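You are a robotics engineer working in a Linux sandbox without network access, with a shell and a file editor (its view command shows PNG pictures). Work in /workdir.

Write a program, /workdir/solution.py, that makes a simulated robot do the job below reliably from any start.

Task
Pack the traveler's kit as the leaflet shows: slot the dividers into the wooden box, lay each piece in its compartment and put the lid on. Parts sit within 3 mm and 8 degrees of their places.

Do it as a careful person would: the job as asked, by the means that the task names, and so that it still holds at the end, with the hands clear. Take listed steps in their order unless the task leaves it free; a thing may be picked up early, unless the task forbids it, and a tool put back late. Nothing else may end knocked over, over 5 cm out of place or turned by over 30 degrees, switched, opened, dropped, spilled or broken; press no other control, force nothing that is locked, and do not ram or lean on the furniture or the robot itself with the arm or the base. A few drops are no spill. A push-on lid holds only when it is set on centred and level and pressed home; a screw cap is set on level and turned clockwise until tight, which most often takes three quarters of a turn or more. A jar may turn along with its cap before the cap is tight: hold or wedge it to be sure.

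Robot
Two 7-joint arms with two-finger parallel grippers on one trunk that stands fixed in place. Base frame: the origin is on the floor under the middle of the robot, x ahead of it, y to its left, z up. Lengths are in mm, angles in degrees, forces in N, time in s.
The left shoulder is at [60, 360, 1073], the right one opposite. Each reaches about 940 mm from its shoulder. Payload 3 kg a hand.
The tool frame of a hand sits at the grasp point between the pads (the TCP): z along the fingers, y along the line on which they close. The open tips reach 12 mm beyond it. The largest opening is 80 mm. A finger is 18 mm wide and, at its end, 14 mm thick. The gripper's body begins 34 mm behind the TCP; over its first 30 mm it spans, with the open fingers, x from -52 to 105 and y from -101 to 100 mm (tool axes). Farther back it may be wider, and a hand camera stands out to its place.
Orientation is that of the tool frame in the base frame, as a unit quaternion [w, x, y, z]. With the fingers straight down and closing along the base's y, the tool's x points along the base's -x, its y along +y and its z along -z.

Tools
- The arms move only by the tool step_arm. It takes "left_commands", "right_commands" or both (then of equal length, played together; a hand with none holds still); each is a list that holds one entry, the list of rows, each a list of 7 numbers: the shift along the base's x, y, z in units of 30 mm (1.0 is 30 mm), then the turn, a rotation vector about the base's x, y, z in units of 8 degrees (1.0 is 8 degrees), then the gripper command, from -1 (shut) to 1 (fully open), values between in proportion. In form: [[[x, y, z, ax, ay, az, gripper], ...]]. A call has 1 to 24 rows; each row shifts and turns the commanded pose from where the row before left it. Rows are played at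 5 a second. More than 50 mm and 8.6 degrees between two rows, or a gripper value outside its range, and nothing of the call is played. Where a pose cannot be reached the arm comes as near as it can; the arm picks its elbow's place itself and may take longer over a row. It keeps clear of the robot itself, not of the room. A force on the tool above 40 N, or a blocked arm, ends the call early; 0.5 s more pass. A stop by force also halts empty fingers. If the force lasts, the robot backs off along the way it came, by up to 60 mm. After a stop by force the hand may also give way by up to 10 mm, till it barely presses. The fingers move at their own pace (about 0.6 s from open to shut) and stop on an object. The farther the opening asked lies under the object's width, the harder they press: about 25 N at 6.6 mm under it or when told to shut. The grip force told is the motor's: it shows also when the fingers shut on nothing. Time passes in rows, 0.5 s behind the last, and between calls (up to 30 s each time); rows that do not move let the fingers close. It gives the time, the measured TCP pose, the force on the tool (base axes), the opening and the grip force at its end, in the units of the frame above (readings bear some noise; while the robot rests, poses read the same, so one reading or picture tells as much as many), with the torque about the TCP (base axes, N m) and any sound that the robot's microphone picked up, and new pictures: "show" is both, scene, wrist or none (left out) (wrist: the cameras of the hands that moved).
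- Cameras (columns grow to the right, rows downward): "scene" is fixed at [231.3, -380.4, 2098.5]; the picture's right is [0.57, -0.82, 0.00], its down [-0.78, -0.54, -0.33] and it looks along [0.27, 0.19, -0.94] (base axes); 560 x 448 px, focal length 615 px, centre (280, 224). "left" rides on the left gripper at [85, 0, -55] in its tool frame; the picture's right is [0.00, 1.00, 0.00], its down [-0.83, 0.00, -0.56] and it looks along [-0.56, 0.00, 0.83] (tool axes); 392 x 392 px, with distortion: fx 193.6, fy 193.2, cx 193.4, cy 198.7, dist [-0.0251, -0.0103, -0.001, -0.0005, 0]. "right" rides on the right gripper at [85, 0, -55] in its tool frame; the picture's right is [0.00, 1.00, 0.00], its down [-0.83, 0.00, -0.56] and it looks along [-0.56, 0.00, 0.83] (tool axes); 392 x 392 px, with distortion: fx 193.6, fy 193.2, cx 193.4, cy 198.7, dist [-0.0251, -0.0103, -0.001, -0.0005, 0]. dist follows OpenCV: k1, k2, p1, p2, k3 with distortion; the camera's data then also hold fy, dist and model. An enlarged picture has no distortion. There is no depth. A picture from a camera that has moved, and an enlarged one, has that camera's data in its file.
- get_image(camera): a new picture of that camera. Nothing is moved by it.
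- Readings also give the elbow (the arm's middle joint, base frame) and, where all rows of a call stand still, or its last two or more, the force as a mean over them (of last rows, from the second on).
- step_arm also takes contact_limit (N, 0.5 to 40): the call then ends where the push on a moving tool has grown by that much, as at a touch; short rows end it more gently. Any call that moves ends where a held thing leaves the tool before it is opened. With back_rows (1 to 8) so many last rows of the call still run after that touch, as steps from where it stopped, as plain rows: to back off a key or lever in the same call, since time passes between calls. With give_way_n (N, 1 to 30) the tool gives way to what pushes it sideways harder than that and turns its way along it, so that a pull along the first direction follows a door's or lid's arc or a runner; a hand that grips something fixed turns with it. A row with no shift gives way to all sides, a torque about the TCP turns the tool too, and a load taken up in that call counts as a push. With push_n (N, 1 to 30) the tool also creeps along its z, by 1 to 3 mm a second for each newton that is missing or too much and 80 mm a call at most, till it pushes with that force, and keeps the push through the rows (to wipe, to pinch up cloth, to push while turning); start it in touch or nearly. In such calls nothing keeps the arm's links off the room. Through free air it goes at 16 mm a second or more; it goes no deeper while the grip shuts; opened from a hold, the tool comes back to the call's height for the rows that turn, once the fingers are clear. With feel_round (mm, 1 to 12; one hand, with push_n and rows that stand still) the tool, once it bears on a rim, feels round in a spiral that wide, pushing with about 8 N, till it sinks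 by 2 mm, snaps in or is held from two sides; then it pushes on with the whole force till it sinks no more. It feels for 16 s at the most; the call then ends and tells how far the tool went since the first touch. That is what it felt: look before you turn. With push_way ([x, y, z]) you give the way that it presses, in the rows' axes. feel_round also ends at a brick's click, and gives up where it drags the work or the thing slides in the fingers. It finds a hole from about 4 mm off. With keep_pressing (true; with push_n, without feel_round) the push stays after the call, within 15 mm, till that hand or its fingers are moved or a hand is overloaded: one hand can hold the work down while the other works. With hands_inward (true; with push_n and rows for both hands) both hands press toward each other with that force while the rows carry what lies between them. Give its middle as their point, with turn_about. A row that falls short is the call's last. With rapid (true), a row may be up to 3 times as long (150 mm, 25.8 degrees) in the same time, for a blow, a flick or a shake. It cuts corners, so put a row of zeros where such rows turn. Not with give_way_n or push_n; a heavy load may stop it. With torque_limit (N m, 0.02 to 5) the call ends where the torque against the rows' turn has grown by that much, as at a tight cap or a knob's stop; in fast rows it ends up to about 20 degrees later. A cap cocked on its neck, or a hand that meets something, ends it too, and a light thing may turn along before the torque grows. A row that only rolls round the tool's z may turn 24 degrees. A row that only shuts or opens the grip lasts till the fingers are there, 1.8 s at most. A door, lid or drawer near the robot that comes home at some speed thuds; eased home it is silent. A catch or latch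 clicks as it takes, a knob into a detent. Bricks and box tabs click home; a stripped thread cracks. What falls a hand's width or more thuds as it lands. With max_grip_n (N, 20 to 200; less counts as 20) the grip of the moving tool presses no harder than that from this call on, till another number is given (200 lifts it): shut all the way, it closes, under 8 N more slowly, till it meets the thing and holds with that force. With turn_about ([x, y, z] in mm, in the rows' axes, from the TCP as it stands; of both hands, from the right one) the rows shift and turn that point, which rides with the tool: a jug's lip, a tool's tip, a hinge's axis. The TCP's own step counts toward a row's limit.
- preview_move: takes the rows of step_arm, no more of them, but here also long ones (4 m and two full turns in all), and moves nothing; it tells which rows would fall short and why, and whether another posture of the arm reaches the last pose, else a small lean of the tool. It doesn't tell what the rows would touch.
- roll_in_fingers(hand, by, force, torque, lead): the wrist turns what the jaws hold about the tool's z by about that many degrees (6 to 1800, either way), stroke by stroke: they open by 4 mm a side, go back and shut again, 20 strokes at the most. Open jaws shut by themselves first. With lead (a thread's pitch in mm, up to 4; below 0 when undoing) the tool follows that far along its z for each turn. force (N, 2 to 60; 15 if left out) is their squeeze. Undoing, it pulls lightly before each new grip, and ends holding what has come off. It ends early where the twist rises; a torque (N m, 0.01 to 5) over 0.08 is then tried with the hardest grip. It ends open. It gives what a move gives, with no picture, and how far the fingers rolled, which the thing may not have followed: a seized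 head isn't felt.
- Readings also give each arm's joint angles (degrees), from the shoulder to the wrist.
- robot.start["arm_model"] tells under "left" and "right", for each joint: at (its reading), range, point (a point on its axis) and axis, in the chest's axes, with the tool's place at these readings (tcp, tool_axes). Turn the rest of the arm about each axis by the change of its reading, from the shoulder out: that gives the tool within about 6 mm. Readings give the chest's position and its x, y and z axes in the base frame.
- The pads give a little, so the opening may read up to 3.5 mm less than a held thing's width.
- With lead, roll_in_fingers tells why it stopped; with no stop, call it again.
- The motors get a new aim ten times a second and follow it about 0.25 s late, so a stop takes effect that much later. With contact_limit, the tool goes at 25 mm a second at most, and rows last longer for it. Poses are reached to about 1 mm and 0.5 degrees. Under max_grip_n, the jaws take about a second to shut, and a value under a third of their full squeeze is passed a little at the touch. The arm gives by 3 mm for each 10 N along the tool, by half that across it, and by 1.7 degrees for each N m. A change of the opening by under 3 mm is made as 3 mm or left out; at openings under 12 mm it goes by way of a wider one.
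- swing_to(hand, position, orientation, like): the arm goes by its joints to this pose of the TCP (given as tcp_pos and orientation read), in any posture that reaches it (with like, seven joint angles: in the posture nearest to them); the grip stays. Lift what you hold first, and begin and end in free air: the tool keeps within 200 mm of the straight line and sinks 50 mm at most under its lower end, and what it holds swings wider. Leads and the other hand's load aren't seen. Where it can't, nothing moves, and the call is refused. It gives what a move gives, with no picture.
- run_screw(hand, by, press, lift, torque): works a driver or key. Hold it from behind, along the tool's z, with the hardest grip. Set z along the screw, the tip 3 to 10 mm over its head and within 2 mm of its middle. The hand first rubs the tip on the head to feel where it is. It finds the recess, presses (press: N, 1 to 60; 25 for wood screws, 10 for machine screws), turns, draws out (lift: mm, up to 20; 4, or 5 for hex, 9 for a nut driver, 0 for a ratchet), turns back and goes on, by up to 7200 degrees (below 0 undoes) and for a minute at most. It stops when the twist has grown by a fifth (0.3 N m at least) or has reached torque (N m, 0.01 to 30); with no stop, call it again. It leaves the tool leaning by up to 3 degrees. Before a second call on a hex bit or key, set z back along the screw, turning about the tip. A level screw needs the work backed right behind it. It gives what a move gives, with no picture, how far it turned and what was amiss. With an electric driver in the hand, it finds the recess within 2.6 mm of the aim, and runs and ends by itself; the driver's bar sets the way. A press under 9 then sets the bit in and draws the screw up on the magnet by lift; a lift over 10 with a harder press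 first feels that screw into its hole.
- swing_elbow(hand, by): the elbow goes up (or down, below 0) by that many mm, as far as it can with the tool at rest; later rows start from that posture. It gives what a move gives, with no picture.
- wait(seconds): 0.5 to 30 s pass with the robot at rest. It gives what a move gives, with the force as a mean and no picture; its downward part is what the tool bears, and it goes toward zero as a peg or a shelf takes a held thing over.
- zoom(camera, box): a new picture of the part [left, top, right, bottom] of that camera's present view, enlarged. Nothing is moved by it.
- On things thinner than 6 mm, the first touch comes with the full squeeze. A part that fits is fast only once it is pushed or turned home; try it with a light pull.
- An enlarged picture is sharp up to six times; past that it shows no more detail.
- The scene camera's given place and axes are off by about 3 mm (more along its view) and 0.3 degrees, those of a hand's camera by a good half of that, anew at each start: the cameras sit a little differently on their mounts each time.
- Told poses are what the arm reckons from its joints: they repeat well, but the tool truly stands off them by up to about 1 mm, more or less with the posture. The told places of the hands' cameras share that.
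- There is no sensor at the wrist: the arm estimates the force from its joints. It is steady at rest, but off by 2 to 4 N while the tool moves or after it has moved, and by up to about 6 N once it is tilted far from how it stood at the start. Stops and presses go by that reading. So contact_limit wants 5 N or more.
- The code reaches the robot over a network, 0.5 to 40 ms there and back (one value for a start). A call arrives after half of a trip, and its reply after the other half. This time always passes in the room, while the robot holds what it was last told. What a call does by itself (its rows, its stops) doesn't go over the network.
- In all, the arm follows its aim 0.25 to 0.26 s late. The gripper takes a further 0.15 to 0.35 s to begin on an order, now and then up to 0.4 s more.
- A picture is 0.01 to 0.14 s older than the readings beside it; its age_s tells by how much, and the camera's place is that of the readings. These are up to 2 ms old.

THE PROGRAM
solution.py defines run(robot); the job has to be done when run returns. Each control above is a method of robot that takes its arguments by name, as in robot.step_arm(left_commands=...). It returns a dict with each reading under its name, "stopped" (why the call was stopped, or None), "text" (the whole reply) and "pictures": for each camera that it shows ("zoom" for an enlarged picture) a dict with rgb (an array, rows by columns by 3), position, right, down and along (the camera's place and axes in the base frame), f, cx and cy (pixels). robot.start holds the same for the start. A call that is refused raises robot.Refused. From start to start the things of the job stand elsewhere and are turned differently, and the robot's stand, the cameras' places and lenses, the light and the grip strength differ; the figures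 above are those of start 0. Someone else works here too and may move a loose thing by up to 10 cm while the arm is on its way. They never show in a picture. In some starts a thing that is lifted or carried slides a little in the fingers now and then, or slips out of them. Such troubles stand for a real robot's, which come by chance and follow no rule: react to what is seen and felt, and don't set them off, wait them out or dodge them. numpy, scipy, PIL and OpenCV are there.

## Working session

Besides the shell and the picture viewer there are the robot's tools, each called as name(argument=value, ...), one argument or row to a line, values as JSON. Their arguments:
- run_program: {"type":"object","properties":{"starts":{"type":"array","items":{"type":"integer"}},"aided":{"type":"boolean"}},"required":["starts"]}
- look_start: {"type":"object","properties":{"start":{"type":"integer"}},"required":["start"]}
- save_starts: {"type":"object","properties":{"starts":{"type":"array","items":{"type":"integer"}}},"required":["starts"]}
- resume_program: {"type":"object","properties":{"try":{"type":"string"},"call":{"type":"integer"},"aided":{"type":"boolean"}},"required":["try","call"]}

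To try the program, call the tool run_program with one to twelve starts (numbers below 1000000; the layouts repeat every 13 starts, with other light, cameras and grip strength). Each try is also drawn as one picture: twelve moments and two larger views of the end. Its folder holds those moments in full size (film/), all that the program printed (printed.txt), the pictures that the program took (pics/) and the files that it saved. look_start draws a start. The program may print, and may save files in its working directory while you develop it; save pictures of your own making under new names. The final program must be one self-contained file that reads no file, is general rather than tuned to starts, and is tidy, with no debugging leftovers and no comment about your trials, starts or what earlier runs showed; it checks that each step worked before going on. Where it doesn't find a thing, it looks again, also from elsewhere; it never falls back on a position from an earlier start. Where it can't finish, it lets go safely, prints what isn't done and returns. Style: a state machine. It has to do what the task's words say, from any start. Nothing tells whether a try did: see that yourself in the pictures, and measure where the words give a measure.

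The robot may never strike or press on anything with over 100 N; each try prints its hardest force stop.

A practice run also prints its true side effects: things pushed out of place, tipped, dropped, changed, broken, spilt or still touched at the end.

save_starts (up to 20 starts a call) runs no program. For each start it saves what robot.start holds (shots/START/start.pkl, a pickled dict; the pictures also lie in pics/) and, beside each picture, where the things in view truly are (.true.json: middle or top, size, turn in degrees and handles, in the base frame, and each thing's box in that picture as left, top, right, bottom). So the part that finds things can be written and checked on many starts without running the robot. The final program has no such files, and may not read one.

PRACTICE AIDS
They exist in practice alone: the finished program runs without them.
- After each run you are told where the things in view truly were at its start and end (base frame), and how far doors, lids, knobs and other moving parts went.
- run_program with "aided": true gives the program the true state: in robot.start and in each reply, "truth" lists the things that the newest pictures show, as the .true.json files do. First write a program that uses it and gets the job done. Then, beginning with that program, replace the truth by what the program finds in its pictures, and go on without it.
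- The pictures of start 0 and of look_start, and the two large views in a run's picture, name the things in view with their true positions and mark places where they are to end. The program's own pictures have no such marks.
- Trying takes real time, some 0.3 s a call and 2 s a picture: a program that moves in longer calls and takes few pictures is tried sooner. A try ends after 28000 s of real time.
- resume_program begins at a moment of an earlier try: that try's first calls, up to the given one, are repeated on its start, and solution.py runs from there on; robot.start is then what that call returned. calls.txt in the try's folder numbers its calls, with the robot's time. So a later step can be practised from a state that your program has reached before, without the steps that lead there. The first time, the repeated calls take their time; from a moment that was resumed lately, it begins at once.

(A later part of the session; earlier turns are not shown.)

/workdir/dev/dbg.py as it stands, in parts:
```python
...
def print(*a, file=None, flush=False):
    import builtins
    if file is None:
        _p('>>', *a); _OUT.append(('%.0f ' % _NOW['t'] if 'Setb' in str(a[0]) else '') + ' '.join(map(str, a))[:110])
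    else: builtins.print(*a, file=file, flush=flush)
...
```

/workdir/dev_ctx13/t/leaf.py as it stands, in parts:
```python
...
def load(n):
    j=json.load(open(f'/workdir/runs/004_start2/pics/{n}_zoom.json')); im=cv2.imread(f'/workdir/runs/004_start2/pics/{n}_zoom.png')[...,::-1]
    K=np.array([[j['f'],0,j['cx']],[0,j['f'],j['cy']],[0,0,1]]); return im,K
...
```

run_program(
  starts=[187,206,210,144,205,149,213,301,302,303],
  aided=true,
)

```text
start 187: the program ran to its end; ended at 726 s after 623 calls; force stops 0; side effects: none; picture: runs/061_start187/film.png
truly, at the start (base frame, mm): keepsake box middle [750.0, -150.0, 760.0], turned -93.0 degrees; long divider middle [688.0, 114.0, 755.0], turned -78.0 degrees; short divider middle [621.0, 100.0, 755.0], turned -78.0 degrees; short divider middle [654.0, 107.0, 755.0], turned -78.0 degrees; bee seal tin middle [882.0, -303.0, 748.0], turned -91.0 degrees; tree seal tin middle [715.0, -486.0, 748.0], turned -117.0 degrees; teal washi tape middle [647.0, -407.0, 747.0], turned -81.0 degrees; postage stamp box middle [867.0, -479.0, 748.0], turned 154.0 degrees; pink ticket bundle middle [629.0, -330.0, 748.0], turned 179.0 degrees; manila tag bundle middle [741.0, -406.0, 747.0], turned 152.0 degrees; red washi tape middle [727.0, -328.0, 747.0], turned 53.0 degrees; little brass key middle [593.0, -64.0, 753.0], turned -63.0 degrees; keepsake box lid middle [820.0, 151.0, 756.0], turned -90.0 degrees; divider rest middle [654.0, 107.0, 746.0], turned -78.0 degrees; key rest middle [591.0, -63.0, 745.0], turned -63.0 degrees; teal box inner wall middle [735.0, 327.0, 741.0], turned to -0.0 degrees (shut 90.0, open 0.0)
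truly, at the end (base frame, mm): keepsake box middle [753.0, -151.0, 760.0], turned -93.0 degrees; long divider middle [752.0, -151.0, 756.0], turned -93.0 degrees; short divider middle [752.0, -175.0, 756.0], turned 178.0 degrees; short divider middle [755.0, -107.0, 756.0], turned 177.0 degrees; bee seal tin middle [790.0, -74.0, 753.0], turned -92.0 degrees; teal washi tape middle [788.0, -142.0, 752.0], turned -174.0 degrees; postage stamp box middle [719.0, -138.0, 753.0], turned -92.0 degrees; pink ticket bundle middle [784.0, -221.0, 753.0], turned -93.0 degrees; manila tag bundle middle [716.0, -219.0, 752.0], turned -93.0 degrees; red washi tape middle [787.0, -142.0, 767.0], turned 111.0 degrees; little brass key middle [716.0, -220.0, 762.0], turned -92.0 degrees; keepsake box lid middle [753.0, -151.0, 790.0], turned -93.0 degrees; teal box left front ear middle [607.0, 387.0, 741.0], turned to -0.0 degrees (shut 90.0, open 0.0); teal box left side middle [606.0, 489.0, 741.0], turned to 0.0 degrees (shut 90.0, open 0.0); teal box left back ear middle [607.0, 590.0, 741.0], turned to 0.0 degrees (shut 90.0, open 0.0); key rest middle [591.0, -63.0, 745.0], turned -63.0 degrees
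truly, parts that move: teal box inner wall turns from 90 (shut) to 0 (open) degrees: -0 at the start, -0 to -0 on the way, -0 at the end; teal box left front ear turns from 90 (shut) to 0 (open) degrees: -0 at the start, -0 to -0 on the way, -0 at the end; teal box left side turns from 90 (shut) to 0 (open) degrees: 0 at the start, 0 to 0 on the way, 0 at the end; teal box left back ear turns from 90 (shut) to 0 (open) degrees: 0 at the start, 0 to 0 on the way, 0 at the end; teal box wall top turns from 90 (shut) to 0 (open) degrees: -0 at the start, -0 to -0 on the way, -0 at the end

pics 132 cpu 28

start 206: the program ran to its end; ended at 812 s after 651 calls; force stops 0; side effects: none; picture: runs/061_start206/film.png
truly, at the start (base frame, mm): keepsake box middle [800.0, -153.0, 760.0], turned 43.0 degrees; long divider middle [637.0, 121.0, 755.0], turned -89.0 degrees; short divider middle [569.0, 120.0, 755.0], turned -89.0 degrees; short divider middle [603.0, 120.0, 755.0], turned -89.0 degrees; bee seal tin middle [570.0, -193.0, 748.0], turned -122.0 degrees; tree seal tin middle [805.0, -473.0, 748.0], turned 10.0 degrees; teal washi tape middle [684.0, -462.0, 747.0], turned -25.0 degrees; postage stamp box middle [651.0, -357.0, 748.0], turned 68.0 degrees; pink ticket bundle middle [609.0, -70.0, 748.0], turned 13.0 degrees; manila tag bundle middle [883.0, -423.0, 747.0], turned 5.0 degrees; red washi tape middle [842.0, -347.0, 747.0], turned -36.0 degrees; little brass key middle [631.0, -161.0, 753.0], turned -90.0 degrees; keepsake box lid middle [810.0, 127.0, 756.0], turned -96.0 degrees; divider rest middle [603.0, 120.0, 746.0], turned -89.0 degrees; key rest middle [630.0, -160.0, 745.0], turned -90.0 degrees; teal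 box left front ear middle [607.0, 387.0, 741.0], turned to -0.0 degrees (shut 90.0, open 0.0)
truly, at the end (base frame, mm): keepsake box middle [759.0, -143.0, 760.0], turned 89.0 degrees; long divider middle [759.0, -143.0, 756.0], turned 89.0 degrees; short divider middle [758.0, -188.0, 756.0], turned 179.0 degrees; short divider middle [759.0, -119.0, 756.0], turned 179.0 degrees; bee seal tin middle [722.0, -222.0, 753.0], turned 86.0 degrees; tree seal tin middle [792.0, -223.0, 753.0], turned 90.0 degrees; teal washi tape middle [724.0, -152.0, 752.0], turned 169.0 degrees; postage stamp box middle [793.0, -155.0, 753.0], turned 89.0 degrees; pink ticket bundle middle [726.0, -73.0, 753.0], turned 89.0 degrees; manila tag bundle middle [794.0, -75.0, 752.0], turned 89.0 degrees; red washi tape middle [723.0, -153.0, 767.0], turned 54.0 degrees; little brass key middle [794.0, -74.0, 762.0], turned 89.0 degrees; keepsake box lid middle [759.0, -144.0, 790.0], turned -91.0 degrees; teal box left front ear middle [607.0, 387.0, 741.0], turned to -0.0 degrees (shut 90.0, open 0.0); teal box left side middle [606.0, 489.0, 741.0], turned to 0.0 degrees (shut 90.0, open 0.0); key rest middle [630.0, -160.0, 745.0], turned -90.0 degrees
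truly, parts that move: teal box left front ear turns from 90 (shut) to 0 (open) degrees: -0 at the start, -0 to -0 on the way, -0 at the end; teal box left side turns from 90 (shut) to 0 (open) degrees: 0 at the start, 0 to 0 on the way, 0 at the end; teal box inner wall turns from 90 (shut) to 0 (open) degrees: -0 at the start, -0 to -0 on the way, -0 at the end; teal box wall top turns from 90 (shut) to 0 (open) degrees: -0 at the start, -0 to -0 on the way, -0 at the end
297 bee  [-2.4  1.1] -4
pics 132 cpu 30

start 210: the program ran to its end; ended at 814 s after 657 calls; force stops 0; side effects: none; picture: runs/061_start210/film.png
truly, at the start (base frame, mm): keepsake box middle [824.0, -139.0, 760.0], turned -89.0 degrees; long divider middle [657.0, 49.0, 755.0], turned -89.0 degrees; short divider middle [589.0, 48.0, 755.0], turned -89.0 degrees; short divider middle [623.0, 49.0, 755.0], turned -89.0 degrees; bee seal tin middle [709.0, -136.0, 748.0], turned -69.0 degrees; tree seal tin middle [594.0, -492.0, 748.0], turned -32.0 degrees; teal washi tape middle [810.0, -453.0, 747.0], turned 35.0 degrees; postage stamp box middle [596.0, -247.0, 748.0], turned 171.0 degrees; pink ticket bundle middle [643.0, -368.0, 748.0], turned -115.0 degrees; manila tag bundle middle [781.0, -342.0, 747.0], turned -58.0 degrees; red washi tape middle [852.0, -318.0, 747.0], turned -6.0 degrees; little brass key middle [587.0, -153.0, 753.0], turned -98.0 degrees; keepsake box lid middle [786.0, 132.0, 756.0], turned -102.0 degrees; divider rest middle [623.0, 49.0, 746.0], turned -89.0 degrees; key rest middle [586.0, -152.0, 745.0], turned -98.0 degrees; teal box left front ear middle [607.0, 387.0, 741.0], turned to -0.0 degrees (shut 90.0, open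 0.0)
truly, at the end (base frame, mm): keepsake box middle [742.0, -138.0, 760.0], turned -90.0 degrees; long divider middle [742.0, -138.0, 756.0], turned -90.0 degrees; short divider middle [742.0, -162.0, 756.0], turned -180.0 degrees; short divider middle [742.0, -94.0, 756.0], turned -180.0 degrees; bee seal tin middle [776.0, -59.0, 753.0], turned -90.0 degrees; teal washi tape middle [777.0, -128.0, 752.0], turned -130.0 degrees; postage stamp box middle [708.0, -127.0, 753.0], turned -90.0 degrees; pink ticket bundle middle [777.0, -208.0, 753.0], turned -90.0 degrees; manila tag bundle middle [708.0, -208.0, 752.0], turned -90.0 degrees; red washi tape middle [777.0, -128.0, 767.0], turned -95.0 degrees; little brass key middle [708.0, -208.0, 762.0], turned -90.0 degrees; keepsake box lid middle [743.0, -138.0, 790.0], turned -90.0 degrees; key rest middle [586.0, -152.0, 745.0], turned -98.0 degrees; teal box left front ear middle [607.0, 387.0, 741.0], turned to -0.0 degrees (shut 90.0, open 0.0); teal box left side middle [606.0, 489.0, 741.0], turned to 0.0 degrees (shut 90.0, open 0.0); teal box left back ear middle [607.0, 590.0, 741.0], turned to 0.0 degrees (shut 90.0, open 0.0)
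truly, parts that move: teal box left front ear turns from 90 (shut) to 0 (open) degrees: -0 at the start, -0 to -0 on the way, -0 at the end; teal box left side turns from 90 (shut) to 0 (open) degrees: 0 at the start, 0 to 0 on the way, 0 at the end; teal box left back ear turns from 90 (shut) to 0 (open) degrees: 0 at the start, 0 to 0 on the way, 0 at the end; teal box inner wall turns from 90 (shut) to 0 (open) degrees: -0 at the start, -0 to -0 on the way, -0 at the end; teal box wall top turns from 90 (shut) to 0 (open) degrees: -0 at the start, -0 to -0 on the way, -0 at the end
360 Setback: the fingers found no tree tin.
pics 138 cpu 33

start 144: the program ran to its end; ended at 960 s after 751 calls; force stops 0; side effects: none; picture: runs/061_start144/film.png
truly, at the start (base frame, mm): keepsake box middle [795.0, -131.0, 760.0], turned -92.0 degrees; long divider middle [671.0, 136.0, 755.0], turned -79.0 degrees; short divider middle [605.0, 123.0, 755.0], turned -79.0 degrees; short divider middle [638.0, 130.0, 755.0], turned -79.0 degrees; bee seal tin middle [896.0, -335.0, 748.0], turned 111.0 degrees; tree seal tin middle [833.0, -459.0, 748.0], turned 161.0 degrees; teal washi tape middle [913.0, -122.0, 747.0], turned 162.0 degrees; postage stamp box middle [613.0, -37.0, 748.0], turned -133.0 degrees; pink ticket bundle middle [627.0, -424.0, 748.0], turned 36.0 degrees; manila tag bundle middle [781.0, -364.0, 747.0], turned -44.0 degrees; red washi tape middle [600.0, -257.0, 747.0], turned -128.0 degrees; little brass key middle [671.0, -240.0, 753.0], turned -73.0 degrees; keepsake box lid middle [824.0, 148.0, 756.0], turned -105.0 degrees; divider rest middle [638.0, 130.0, 746.0], turned -79.0 degrees; teal box left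 front ear middle [607.0, 387.0, 741.0], turned to -0.0 degrees (shut 90.0, open 0.0); teal box inner wall middle [735.0, 327.0, 741.0], turned to -0.0 degrees (shut 90.0, open 0.0)
truly, at the end (base frame, mm): keepsake box middle [699.0, -74.0, 760.0], turned -38.0 degrees; long divider middle [699.0, -74.0, 756.0], turned -38.0 degrees; short divider middle [718.0, -88.0, 756.0], turned -128.0 degrees; short divider middle [664.0, -47.0, 756.0], turned -128.0 degrees; bee seal tin middle [658.0, 2.0, 753.0], turned -39.0 degrees; teal washi tape middle [713.0, -40.0, 752.0], turned 125.0 degrees; postage stamp box middle [670.0, -95.0, 753.0], turned -38.0 degrees; little brass key middle [734.0, -143.0, 762.0], turned -38.0 degrees; keepsake box lid middle [699.0, -73.0, 790.0], turned -38.0 degrees; key rest middle [670.0, -239.0, 745.0], turned -73.0 degrees; teal box left front ear middle [607.0, 387.0, 741.0], turned to -0.0 degrees (shut 90.0, open 0.0); teal box left side middle [606.0, 489.0, 741.0], turned to 0.0 degrees (shut 90.0, open 0.0); teal box left back ear middle [607.0, 590.0, 741.0], turned to 0.0 degrees (shut 90.0, open 0.0); teal box front wall middle [735.0, 387.0, 741.0], turned to -0.0 degrees (shut 90.0, open 0.0); teal box middle [735.0, 489.0, 741.0], turned 0.0 degrees; teal box wall top middle [735.0, 357.0, 741.0], turned to -0.0 degrees (shut 90.0, open 0.0)
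truly, parts that move: teal box left front ear turns from 90 (shut) to 0 (open) degrees: -0 at the start, -0 to -0 on the way, -0 at the end; teal box inner wall turns from 90 (shut) to 0 (open) degrees: -0 at the start, -0 to -0 on the way, -0 at the end; teal box left side turns from 90 (shut) to 0 (open) degrees: 0 at the start, 0 to 0 on the way, 0 at the end; teal box wall top turns from 90 (shut) to 0 (open) degrees: -0 at the start, -0 to -0 on the way, -0 at the end; teal box left back ear turns from 90 (shut) to 0 (open) degrees: 0 at the start, 0 to 0 on the way, 0 at the end; teal box front wall turns from 90 (shut) to 0 (open) degrees: -0 at the start, -0 to -0 on the way, -0 at the end
213 Setback: the held thing slipped out of the fingers.
453 tree [ 2.2 -1.4] -1
874 Setback: the held thing slipped out of the fingers.
pics 151 cpu 66

start 205: the program ran to its end; ended at 768 s after 634 calls; force stops 0; side effects: none; picture: runs/061_start205/film.png
truly, at the start (base frame, mm): keepsake box middle [822.0, -175.0, 760.0], turned -94.0 degrees; long divider middle [681.0, 100.0, 755.0], turned -98.0 degrees; short divider middle [613.0, 109.0, 755.0], turned -98.0 degrees; short divider middle [647.0, 104.0, 755.0], turned -98.0 degrees; bee seal tin middle [896.0, -469.0, 748.0], turned 110.0 degrees; tree seal tin middle [586.0, -432.0, 748.0], turned -15.0 degrees; teal washi tape middle [693.0, -348.0, 747.0], turned 130.0 degrees; postage stamp box middle [684.0, -201.0, 748.0], turned -83.0 degrees; pink ticket bundle middle [707.0, -427.0, 748.0], turned 46.0 degrees; manila tag bundle middle [858.0, -379.0, 747.0], turned 159.0 degrees; red washi tape middle [698.0, -513.0, 747.0], turned 148.0 degrees; little brass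 key middle [594.0, -101.0, 753.0], turned -77.0 degrees; keepsake box lid middle [826.0, 84.0, 756.0], turned -89.0 degrees; divider rest middle [647.0, 104.0, 746.0], turned -98.0 degrees; teal box left front ear middle [607.0, 337.0, 741.0], turned to -0.0 degrees (shut 90.0, open 0.0); key rest middle [593.0, -100.0, 745.0], turned -77.0 degrees
truly, at the end (base frame, mm): keepsake box middle [711.0, -164.0, 760.0], turned -94.0 degrees; long divider middle [710.0, -164.0, 756.0], turned -94.0 degrees; short divider middle [714.0, -119.0, 756.0], turned 176.0 degrees; short divider middle [709.0, -187.0, 756.0], turned 176.0 degrees; bee seal tin middle [750.0, -85.0, 753.0], turned -94.0 degrees; teal washi tape middle [746.0, -156.0, 752.0], turned 36.0 degrees; postage stamp box middle [677.0, -151.0, 753.0], turned -94.0 degrees; pink ticket bundle middle [740.0, -234.0, 753.0], turned -94.0 degrees; manila tag bundle middle [672.0, -231.0, 752.0], turned -94.0 degrees; little brass key middle [672.0, -231.0, 762.0], turned -94.0 degrees; keepsake box lid middle [711.0, -164.0, 790.0], turned -94.0 degrees; teal box left side middle [606.0, 439.0, 741.0], turned to 0.0 degrees (shut 90.0, open 0.0); teal box left front ear middle [607.0, 337.0, 741.0], turned to -0.0 degrees (shut 90.0, open 0.0); teal box left back ear middle [607.0, 540.0, 741.0], turned to 0.0 degrees (shut 90.0, open 0.0); key rest middle [593.0, -100.0, 745.0], turned -77.0 degrees; teal box left lid wing middle [616.0, 643.0, 741.0], turned to 0.0 degrees (shut 90.0, open 0.0)
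truly, parts that move: teal box left front ear turns from 90 (shut) to 0 (open) degrees: -0 at the start, -0 to -0 on the way, -0 at the end; teal box left side turns from 90 (shut) to 0 (open) degrees: 0 at the start, 0 to 0 on the way, 0 at the end; teal box left back ear turns from 90 (shut) to 0 (open) degrees: 0 at the start, 0 to 0 on the way, 0 at the end; teal box inner wall turns from 90 (shut) to 0 (open) degrees: -0 at the start, -0 to -0 on the way, -0 at the end; teal box wall top turns from 90 (shut) to 0 (open) degrees: -0 at the start, -0 to -0 on the way, -0 at the end; teal box left lid wing turns from 90 (shut) to 0 (open) degrees: 0 at the start, 0 to 0 on the way, 0 at the end
340 bee  [-0.   2.1] -3
685 bee  [-2.1  0.3] -1
pics 132 cpu 30

start 149: the program ran to its end; ended at 834 s after 687 calls; force stops 0; side effects: none; picture: runs/061_start149/film.png
truly, at the start (base frame, mm): keepsake box middle [779.0, -116.0, 760.0], turned -89.0 degrees; long divider middle [649.0, 148.0, 755.0], turned -95.0 degrees; short divider middle [581.0, 153.0, 755.0], turned -95.0 degrees; short divider middle [615.0, 150.0, 755.0], turned -95.0 degrees; bee seal tin middle [877.0, -448.0, 748.0], turned -18.0 degrees; tree seal tin middle [652.0, -458.0, 748.0], turned 31.0 degrees; teal washi tape middle [839.0, -312.0, 747.0], turned 142.0 degrees; postage stamp box middle [589.0, -70.0, 748.0], turned 90.0 degrees; pink ticket bundle middle [564.0, -194.0, 748.0], turned -109.0 degrees; manila tag bundle middle [763.0, -392.0, 747.0], turned 30.0 degrees; red washi tape middle [911.0, -113.0, 747.0], turned 125.0 degrees; little brass key middle [643.0, -159.0, 753.0], turned -80.0 degrees; keepsake box lid middle [805.0, 152.0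, 756.0], turned -77.0 degrees; divider rest middle [615.0, 150.0, 746.0], turned -95.0 degrees; teal box inner wall middle [735.0, 327.0, 741.0], turned to -0.0 degrees (shut 90.0, open 0.0); teal box left front ear middle [607.0, 387.0, 741.0], turned to -0.0 degrees (shut 90.0, open 0.0)
truly, at the end (base frame, mm): keepsake box middle [745.0, -117.0, 760.0], turned -80.0 degrees; long divider middle [745.0, -117.0, 756.0], turned -80.0 degrees; short divider middle [749.0, -141.0, 756.0], turned -170.0 degrees; short divider middle [737.0, -73.0, 756.0], turned -170.0 degrees; bee seal tin middle [765.0, -34.0, 753.0], turned -80.0 degrees; teal washi tape middle [778.0, -100.0, 752.0], turned 69.0 degrees; postage stamp box middle [709.0, -113.0, 753.0], turned -80.0 degrees; pink ticket bundle middle [790.0, -179.0, 753.0], turned -80.0 degrees; manila tag bundle middle [723.0, -191.0, 752.0], turned -80.0 degrees; little brass key middle [724.0, -192.0, 762.0], turned -80.0 degrees; keepsake box lid middle [745.0, -118.0, 790.0], turned -80.0 degrees; teal box left front ear middle [607.0, 387.0, 741.0], turned to -0.0 degrees (shut 90.0, open 0.0); teal box left side middle [606.0, 489.0, 741.0], turned to 0.0 degrees (shut 90.0, open 0.0); key rest middle [641.0, -158.0, 745.0], turned -80.0 degrees; teal box left back ear middle [607.0, 590.0, 741.0], turned to 0.0 degrees (shut 90.0, open 0.0); teal box front wall middle [735.0, 387.0, 741.0], turned to -0.0 degrees (shut 90.0, open 0.0)
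truly, parts that move: teal box inner wall turns from 90 (shut) to 0 (open) degrees: -0 at the start, -0 to -0 on the way, -0 at the end; teal box left front ear turns from 90 (shut) to 0 (open) degrees: -0 at the start, -0 to -0 on the way, -0 at the end; teal box left side turns from 90 (shut) to 0 (open) degrees: 0 at the start, 0 to 0 on the way, 0 at the end; teal box left back ear turns from 90 (shut) to 0 (open) degrees: 0 at the start, 0 to 0 on the way, 0 at the end; teal box wall top turns from 90 (shut) to 0 (open) degrees: -0 at the start, -0 to -0 on the way, -0 at the end; teal box front wall turns from 90 (shut) to 0 (open) degrees: -0 at the start, -0 to -0 on the way, -0 at the end
291 Setback: the bee tin has moved in the fingers.
447 Setback: the held thing slipped out of the fingers.
pics 144 cpu 36

start 213: the program ran to its end; ended at 1430 s after 1093 calls; force stops 0; side effects: none; picture: runs/061_start213/film.png
truly, at the start (base frame, mm): keepsake box middle [750.0, -150.0, 760.0], turned -93.0 degrees; long divider middle [688.0, 114.0, 755.0], turned -78.0 degrees; short divider middle [621.0, 100.0, 755.0], turned -78.0 degrees; short divider middle [654.0, 107.0, 755.0], turned -78.0 degrees; bee seal tin middle [882.0, -303.0, 748.0], turned -91.0 degrees; tree seal tin middle [715.0, -486.0, 748.0], turned -117.0 degrees; teal washi tape middle [647.0, -407.0, 747.0], turned -81.0 degrees; postage stamp box middle [867.0, -479.0, 748.0], turned 154.0 degrees; pink ticket bundle middle [629.0, -330.0, 748.0], turned 179.0 degrees; manila tag bundle middle [741.0, -406.0, 747.0], turned 152.0 degrees; red washi tape middle [727.0, -328.0, 747.0], turned 53.0 degrees; little brass key middle [593.0, -64.0,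 753.0], turned -63.0 degrees; keepsake box lid middle [820.0, 151.0, 756.0], turned -90.0 degrees; divider rest middle [654.0, 107.0, 746.0], turned -78.0 degrees; key rest middle [591.0, -63.0, 745.0], turned -63.0 degrees; teal box left front ear middle [607.0, 387.0, 741.0], turned to -0.0 degrees (shut 90.0, open 0.0)
truly, at the end (base frame, mm): keepsake box middle [661.0, -162.0, 760.0], turned -79.0 degrees; long divider middle [660.0, -162.0, 756.0], turned -79.0 degrees; short divider middle [665.0, -186.0, 756.0], turned -169.0 degrees; short divider middle [652.0, -118.0, 756.0], turned -169.0 degrees; bee seal tin middle [678.0, -78.0, 753.0], turned -79.0 degrees; tree seal tin middle [611.0, -91.0, 753.0], turned -80.0 degrees; teal washi tape middle [693.0, -145.0, 752.0], turned -11.0 degrees; postage stamp box middle [625.0, -158.0, 753.0], turned -79.0 degrees; pink ticket bundle middle [707.0, -224.0, 753.0], turned -79.0 degrees; manila tag bundle middle [640.0, -236.0, 752.0], turned -79.0 degrees; red washi tape middle [692.0, -147.0, 767.0], turned -25.0 degrees; little brass key middle [553.0, -70.0, 753.0], turned -78.0 degrees; keepsake box lid middle [820.0, 151.0, 756.0], turned -90.0 degrees; teal box left front ear middle [607.0, 387.0, 741.0], turned to -0.0 degrees (shut 90.0, open 0.0); teal box left side middle [606.0, 489.0, 741.0], turned to 0.0 degrees (shut 90.0, open 0.0); teal box left back ear middle [607.0, 590.0, 741.0], turned to 0.0 degrees (shut 90.0, open 0.0)
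truly, parts that move: teal box left front ear turns from 90 (shut) to 0 (open) degrees: -0 at the start, -0 to -0 on the way, -0 at the end; teal box left side turns from 90 (shut) to 0 (open) degrees: 0 at the start, 0 to 0 on the way, 0 at the end; teal box left back ear turns from 90 (shut) to 0 (open) degrees: 0 at the start, 0 to 0 on the way, 0 at the end; teal box inner wall turns from 90 (shut) to 0 (open) degrees: -0 at the start, -0 to -0 on the way, -0 at the end
99 Setback: the held thing slipped out of the fingers.
482 Setback: the bee tin has moved in the fingers.
574 Setback: the bee tin has moved in the fingers.
727 Setback: the held thing slipped out of the fingers.
1148 Setback: the key is not where it was.
1194 Setback: the key is not where it was.
1241 Setback: the key is not where it was.
1289 Setback: no way to the key was found.
1334 Setback: no way to the key was found.
1380 Setback: no way to the key was found.
1426 Setback: no way to the key was found.
Not done: key, lid
pics 223 cpu 218

start 301: the program ran to its end; ended at 787 s after 649 calls; force stops 0; side effects: none; picture: runs/061_start301/film.png
truly, at the start (base frame, mm): keepsake box middle [824.0, -139.0, 760.0], turned -89.0 degrees; long divider middle [657.0, 49.0, 755.0], turned -89.0 degrees; short divider middle [589.0, 48.0, 755.0], turned -89.0 degrees; short divider middle [623.0, 49.0, 755.0], turned -89.0 degrees; bee seal tin middle [709.0, -136.0, 748.0], turned -69.0 degrees; tree seal tin middle [594.0, -492.0, 748.0], turned -32.0 degrees; teal washi tape middle [810.0, -453.0, 747.0], turned 35.0 degrees; postage stamp box middle [596.0, -247.0, 748.0], turned 171.0 degrees; pink ticket bundle middle [643.0, -368.0, 748.0], turned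 -115.0 degrees; manila tag bundle middle [781.0, -342.0, 747.0], turned -58.0 degrees; red washi tape middle [852.0, -318.0, 747.0], turned -6.0 degrees; little brass key middle [587.0, -153.0, 753.0], turned -98.0 degrees; keepsake box lid middle [786.0, 132.0, 756.0], turned -102.0 degrees; key rest middle [586.0, -152.0, 745.0], turned -98.0 degrees; divider rest middle [623.0, 49.0, 746.0], turned -89.0 degrees
truly, at the end (base frame, mm): keepsake box middle [747.0, -138.0, 760.0], turned -89.0 degrees; long divider middle [747.0, -138.0, 756.0], turned -89.0 degrees; short divider middle [747.0, -162.0, 756.0], turned -179.0 degrees; short divider middle [746.0, -93.0, 756.0], turned -180.0 degrees; bee seal tin middle [779.0, -59.0, 753.0], turned -90.0 degrees; tree seal tin middle [710.0, -60.0, 753.0], turned -90.0 degrees; teal washi tape middle [781.0, -127.0, 752.0], turned -130.0 degrees; postage stamp box middle [712.0, -128.0, 753.0], turned -89.0 degrees; pink ticket bundle middle [782.0, -206.0, 753.0], turned -90.0 degrees; manila tag bundle middle [713.0, -207.0, 752.0], turned -89.0 degrees; little brass key middle [714.0, -208.0, 762.0], turned -89.0 degrees; keepsake box lid middle [747.0, -138.0, 790.0], turned -89.0 degrees; key rest middle [586.0, -152.0, 745.0], turned -98.0 degrees; teal box left front ear middle [607.0, 387.0, 741.0], turned to -0.0 degrees (shut 90.0, open 0.0); teal box left side middle [606.0, 489.0, 741.0], turned to 0.0 degrees (shut 90.0, open 0.0); teal box left back ear middle [607.0, 590.0, 741.0], turned to 0.0 degrees (shut 90.0, open 0.0)
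truly, parts that move: teal box left front ear turns from 90 (shut) to 0 (open) degrees: -0 at the start, -0 to -0 on the way, -0 at the end; teal box left side turns from 90 (shut) to 0 (open) degrees: 0 at the start, 0 to 0 on the way, 0 at the end; teal box left back ear turns from 90 (shut) to 0 (open) degrees: 0 at the start, 0 to 0 on the way, 0 at the end; teal box inner wall turns from 90 (shut) to 0 (open) degrees: -0 at the start, -0 to -0 on the way, -0 at the end; teal box wall top turns from 90 (shut) to 0 (open) degrees: -0 at the start, -0 to -0 on the way, -0 at the end
78 Setback: the held thing slipped out of the fingers.
pics 141 cpu 37

start 302: the program ran to its end; ended at 929 s after 744 calls; force stops 0; side effects: none; picture: runs/061_start302/film.png
truly, at the start (base frame, mm): keepsake box middle [775.0, -130.0, 760.0], turned -90.0 degrees; long divider middle [667.0, 100.0, 755.0], turned -83.0 degrees; short divider middle [600.0, 92.0, 755.0], turned -83.0 degrees; short divider middle [634.0, 96.0, 755.0], turned -83.0 degrees; bee seal tin middle [902.0, -206.0, 748.0], turned -170.0 degrees; tree seal tin middle [643.0, -263.0, 748.0], turned -152.0 degrees; teal washi tape middle [916.0, -462.0, 747.0], turned -75.0 degrees; postage stamp box middle [790.0, -375.0, 748.0], turned -126.0 degrees; pink ticket bundle middle [647.0, -409.0, 748.0], turned -55.0 degrees; manila tag bundle middle [857.0, -303.0, 747.0], turned 94.0 degrees; red washi tape middle [778.0, -442.0, 747.0], turned 156.0 degrees; little brass key middle [605.0, -123.0, 753.0], turned -56.0 degrees; keepsake box lid middle [799.0, 139.0, 756.0], turned -89.0 degrees; divider rest middle [634.0, 96.0, 746.0], turned -83.0 degrees; teal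 box inner wall middle [735.0, 327.0, 741.0], turned to -0.0 degrees (shut 90.0, open 0.0); key rest middle [604.0, -123.0, 745.0], turned -56.0 degrees
truly, at the end (base frame, mm): keepsake box middle [753.0, -140.0, 760.0], turned -86.0 degrees; long divider middle [752.0, -141.0, 756.0], turned -86.0 degrees; short divider middle [755.0, -164.0, 756.0], turned -176.0 degrees; short divider middle [749.0, -96.0, 756.0], turned -176.0 degrees; bee seal tin middle [780.0, -60.0, 753.0], turned -86.0 degrees; tree seal tin middle [712.0, -65.0, 753.0], turned -85.0 degrees; teal washi tape middle [787.0, -128.0, 752.0], turned -178.0 degrees; postage stamp box middle [718.0, -133.0, 753.0], turned -86.0 degrees; manila tag bundle middle [724.0, -213.0, 752.0], turned -86.0 degrees; little brass key middle [725.0, -213.0, 762.0], turned -86.0 degrees; keepsake box lid middle [753.0, -141.0, 790.0], turned -86.0 degrees; teal box left front ear middle [607.0, 387.0, 741.0], turned to -0.0 degrees (shut 90.0, open 0.0); teal box left side middle [606.0, 489.0, 741.0], turned to 0.0 degrees (shut 90.0, open 0.0); key rest middle [604.0, -123.0, 745.0], turned -56.0 degrees; teal box left back ear middle [607.0, 590.0, 741.0], turned to 0.0 degrees (shut 90.0, open 0.0); teal box front wall middle [735.0, 387.0, 741.0], turned to -0.0 degrees (shut 90.0, open 0.0)
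truly, parts that move: teal box inner wall turns from 90 (shut) to 0 (open) degrees: -0 at the start, -0 to -0 on the way, -0 at the end; teal box left front ear turns from 90 (shut) to 0 (open) degrees: -0 at the start, -0 to -0 on the way, -0 at the end; teal box left side turns from 90 (shut) to 0 (open) degrees: 0 at the start, 0 to 0 on the way, 0 at the end; teal box left back ear turns from 90 (shut) to 0 (open) degrees: 0 at the start, 0 to 0 on the way, 0 at the end; teal box wall top turns from 90 (shut) to 0 (open) degrees: -0 at the start, -0 to -0 on the way, -0 at the end; teal box front wall turns from 90 (shut) to 0 (open) degrees: -0 at the start, -0 to -0 on the way, -0 at the end
113 Setback: the held thing slipped out of the fingers.
348 Setback: the fingers found no bee tin.
677 Setback: the held thing slipped out of the fingers.
pics 155 cpu 55

start 303: the program ran to its end; ended at 729 s after 604 calls; force stops 0; side effects: none; picture: runs/061_start303/film.png
truly, at the start (base frame, mm): keepsake box middle [740.0, -222.0, 760.0], turned -91.0 degrees; long divider middle [683.0, 70.0, 755.0], turned -88.0 degrees; short divider middle [615.0, 68.0, 755.0], turned -88.0 degrees; short divider middle [649.0, 69.0, 755.0], turned -88.0 degrees; bee seal tin middle [881.0, -251.0, 748.0], turned 26.0 degrees; tree seal tin middle [606.0, -402.0, 748.0], turned -94.0 degrees; teal washi tape middle [809.0, -517.0, 747.0], turned 174.0 degrees; postage stamp box middle [644.0, -583.0, 748.0], turned 174.0 degrees; pink ticket bundle middle [856.0, -423.0, 748.0], turned 136.0 degrees; manila tag bundle middle [683.0, -411.0, 747.0], turned 3.0 degrees; red washi tape middle [780.0, -452.0, 747.0], turned 159.0 degrees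; little brass key middle [609.0, -237.0, 753.0], turned -112.0 degrees; keepsake box lid middle [823.0, 61.0, 756.0], turned -94.0 degrees; divider rest middle [649.0, 69.0, 746.0], turned -88.0 degrees; key rest middle [609.0, -235.0, 745.0], turned -112.0 degrees; teal box left front ear middle [607.0, 287.0, 741.0], turned to -0.0 degrees (shut 90.0, open 0.0)
truly, at the end (base frame, mm): keepsake box middle [739.0, -221.0, 760.0], turned -91.0 degrees; long divider middle [738.0, -221.0, 756.0], turned -91.0 degrees; short divider middle [738.0, -245.0, 756.0], turned 179.0 degrees; short divider middle [739.0, -176.0, 756.0], turned 179.0 degrees; tree seal tin middle [705.0, -140.0, 753.0], turned -90.0 degrees; teal washi tape middle [773.0, -211.0, 752.0], turned -127.0 degrees; postage stamp box middle [704.0, -211.0, 753.0], turned -91.0 degrees; pink ticket bundle middle [772.0, -289.0, 753.0], turned -91.0 degrees; manila tag bundle middle [703.0, -289.0, 752.0], turned -91.0 degrees; red washi tape middle [773.0, -211.0, 767.0], turned 69.0 degrees; little brass key middle [704.0, -290.0, 762.0], turned -91.0 degrees; keepsake box lid middle [739.0, -220.0, 790.0], turned -91.0 degrees; key rest middle [609.0, -235.0, 745.0], turned -112.0 degrees; teal box left side middle [606.0, 389.0, 741.0], turned to 0.0 degrees (shut 90.0, open 0.0); teal box left back ear middle [607.0, 490.0, 741.0], turned to 0.0 degrees (shut 90.0, open 0.0); teal box left front ear middle [607.0, 287.0, 741.0], turned to -0.0 degrees (shut 90.0, open 0.0)
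truly, parts that move: teal box left front ear turns from 90 (shut) to 0 (open) degrees: -0 at the start, -0 to -0 on the way, -0 at the end; teal box left side turns from 90 (shut) to 0 (open) degrees: 0 at the start, 0 to 0 on the way, 0 at the end; teal box left back ear turns from 90 (shut) to 0 (open) degrees: 0 at the start, 0 to 0 on the way, 0 at the end; teal box inner wall turns from 90 (shut) to 0 (open) degrees: -0 at the start, -0 to -0 on the way, -0 at the end; teal box wall top turns from 90 (shut) to 0 (open) degrees: -0 at the start, -0 to -0 on the way, -0 at the end
336 tree [-1. -2.] 0
pics 128 cpu 28
```

```bash
cd /workdir; grep -n "STATE\|SETBACK\|rummage\|dividers" runs/061_start213/log.txt | cut -c1-170 | awk -F: '{ $1=""; print }' | sed -n 1,75p; python3 - <<'E'
import pickle
L=pickle.load(open('/workdir/runs/061_start213/log.pkl','rb'))
last={}
for p in L['pics']:
    for t in p['truth'] or []:
        if t['name'] in('keepsake box','key rest','little brass key'):
            v=(*t['centre'],t['yaw'])
            if t['name'] not in last or max(abs(a-b) for a,b in zip(v,last[t['name']]))>3: print(round(p['t']),t['name'],v); last[t['name']]=v
E
```

```text
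    0.0 STATE begin 
    4.3 STATE survey 
   42.8   dividers {'long '  [687.0, 113.0, 102.0], 'first'  [654.0, 105.0, 102.0], 'secon'  [620.0, 98.0, 102.0]}
   62.6 STATE choose 
   64.8 STATE plan_packing long divider
   64.8 STATE fetch long divider
   76.4 STATE level long divider
   85.3 STATE slot long divider
   99.3 SETBACK the held thing slipped out of the fingers
   99.3 STATE recover long divider
  104.5 STATE survey long divider
  118.1   dividers {'first'  [654.0, 105.0, 102.0], 'secon'  [621.0, 98.0, 102.0]}
  127.9   rummage45 long divider v[16, 17] q0.64 [ 750.4 -142.7  739.1] -93.1/5.2 moved [-7.8 -0.6 -0.9] -0.6 err [ 0.3  7.3 -6. ] -0.1 tilt 0
  127.9   rummage46 long divider v[16, 17] q0.80 [ 729.8 -163.7  760.5] 87.4/79.9 moved [ 14.1 -20.3  20.5] 179.9 err [ -9.4 -13.2   6.4] -179.6 tilt 0
  146.3 STATE choose long divider
  148.5 STATE plan_packing long divider
  148.5 STATE fetch long divider
  161.3 STATE level long divider
  167.0 STATE slot long divider
  184.0 STATE level long divider
  191.3 STATE slot long divider
  196.0 STATE level long divider
  202.7 STATE slot long divider
  219.8 STATE level long divider
  227.1 STATE slot long divider
  231.8 STATE level long divider
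  238.5 STATE slot long divider
  256.2 STATE level long divider
  263.6 STATE slot long divider
  268.2 STATE level long divider
  274.9 STATE slot long divider
  292.6 STATE level long divider
  299.1 STATE slot long divider
  316.8 STATE choose long divider
  316.8 STATE verify long divider
  325.2 STATE choose long divider
  328.8 STATE plan_packing first short divider
  328.8 STATE fetch first short divider
  339.9 STATE level first short divider
  351.7 STATE slot first short divider
  370.9 STATE choose first short divider
  370.9 STATE verify first short divider
  374.9 STATE choose first short divider
  378.4 STATE plan_packing second short divider
  378.4 STATE fetch second short divider
  389.8 STATE level second short divider
  401.4 STATE slot second short divider
  405.7 STATE level second short divider
  412.4 STATE slot second short divider
  430.7 STATE choose second short divider
  430.7 STATE verify second short divider
  435.3 STATE choose second short divider
  439.0 STATE plan_packing bee tin
  439.0 STATE plan_clearing bee tin
  439.0 STATE fetch bee tin
  451.1 STATE stage bee tin
  457.5 STATE choose bee tin
  462.5 STATE plan_packing bee tin
  462.5 STATE fetch bee tin
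  475.3 STATE lay bee tin
  482.4 SETBACK the bee tin has moved in the fingers
  482.4 STATE recover bee tin
  484.3 STATE put_back bee tin
  492.9 STATE survey bee tin
  511.2 STATE choose bee tin
  511.2 STATE slide_box bee tin
  549.3 STATE choose bee tin
  553.9 STATE plan_packing bee tin
  553.9 STATE fetch bee tin
  567.4 STATE lay bee tin
  573.6 SETBACK the bee tin has moved in the fingers
  573.6 STATE recover bee tin
  575.5 STATE put_back bee tin
  585.6 STATE survey bee tin
  605.0 STATE choose bee tin
13 keepsake box (750.0, -150.0, 760.0, -93.0)
13 little brass key (593.0, -64.0, 753.0, -63.0)
13 key rest (591.0, -63.0, 745.0, -63.0)
171 keepsake box (744.0, -150.0, 760.0, -92.0)
178 keepsake box (740.0, -152.0, 760.0, -90.0)
180 keepsake box (735.0, -152.0, 760.0, -88.0)
196 keepsake box (729.0, -151.0, 760.0, -88.0)
214 keepsake box (725.0, -153.0, 760.0, -86.0)
216 keepsake box (721.0, -153.0, 760.0, -84.0)
232 keepsake box (714.0, -153.0, 760.0, -83.0)
252 keepsake box (708.0, -156.0, 760.0, -80.0)
268 keepsake box (702.0, -157.0, 760.0, -79.0)
268 little brass key (588.0, -65.0, 753.0, -69.0)
268 key rest (587.0, -64.0, 745.0, -69.0)
287 little brass key (585.0, -65.0, 753.0, -74.0)
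287 key rest (583.0, -64.0, 745.0, -74.0)
289 keepsake box (695.0, -160.0, 760.0, -75.0)
289 little brass key (580.0, -67.0, 753.0, -78.0)
289 key rest (578.0, -66.0, 745.0, -78.0)
304 keepsake box (691.0, -161.0, 760.0, -74.0)
304 little brass key (574.0, -69.0, 753.0, -80.0)
304 key rest (572.0, -68.0, 745.0, -80.0)
549 keepsake box (661.0, -162.0, 760.0, -79.0)
549 little brass key (554.0, -70.0, 753.0, -78.0)
549 key rest (552.0, -70.0, 745.0, -79.0)
```

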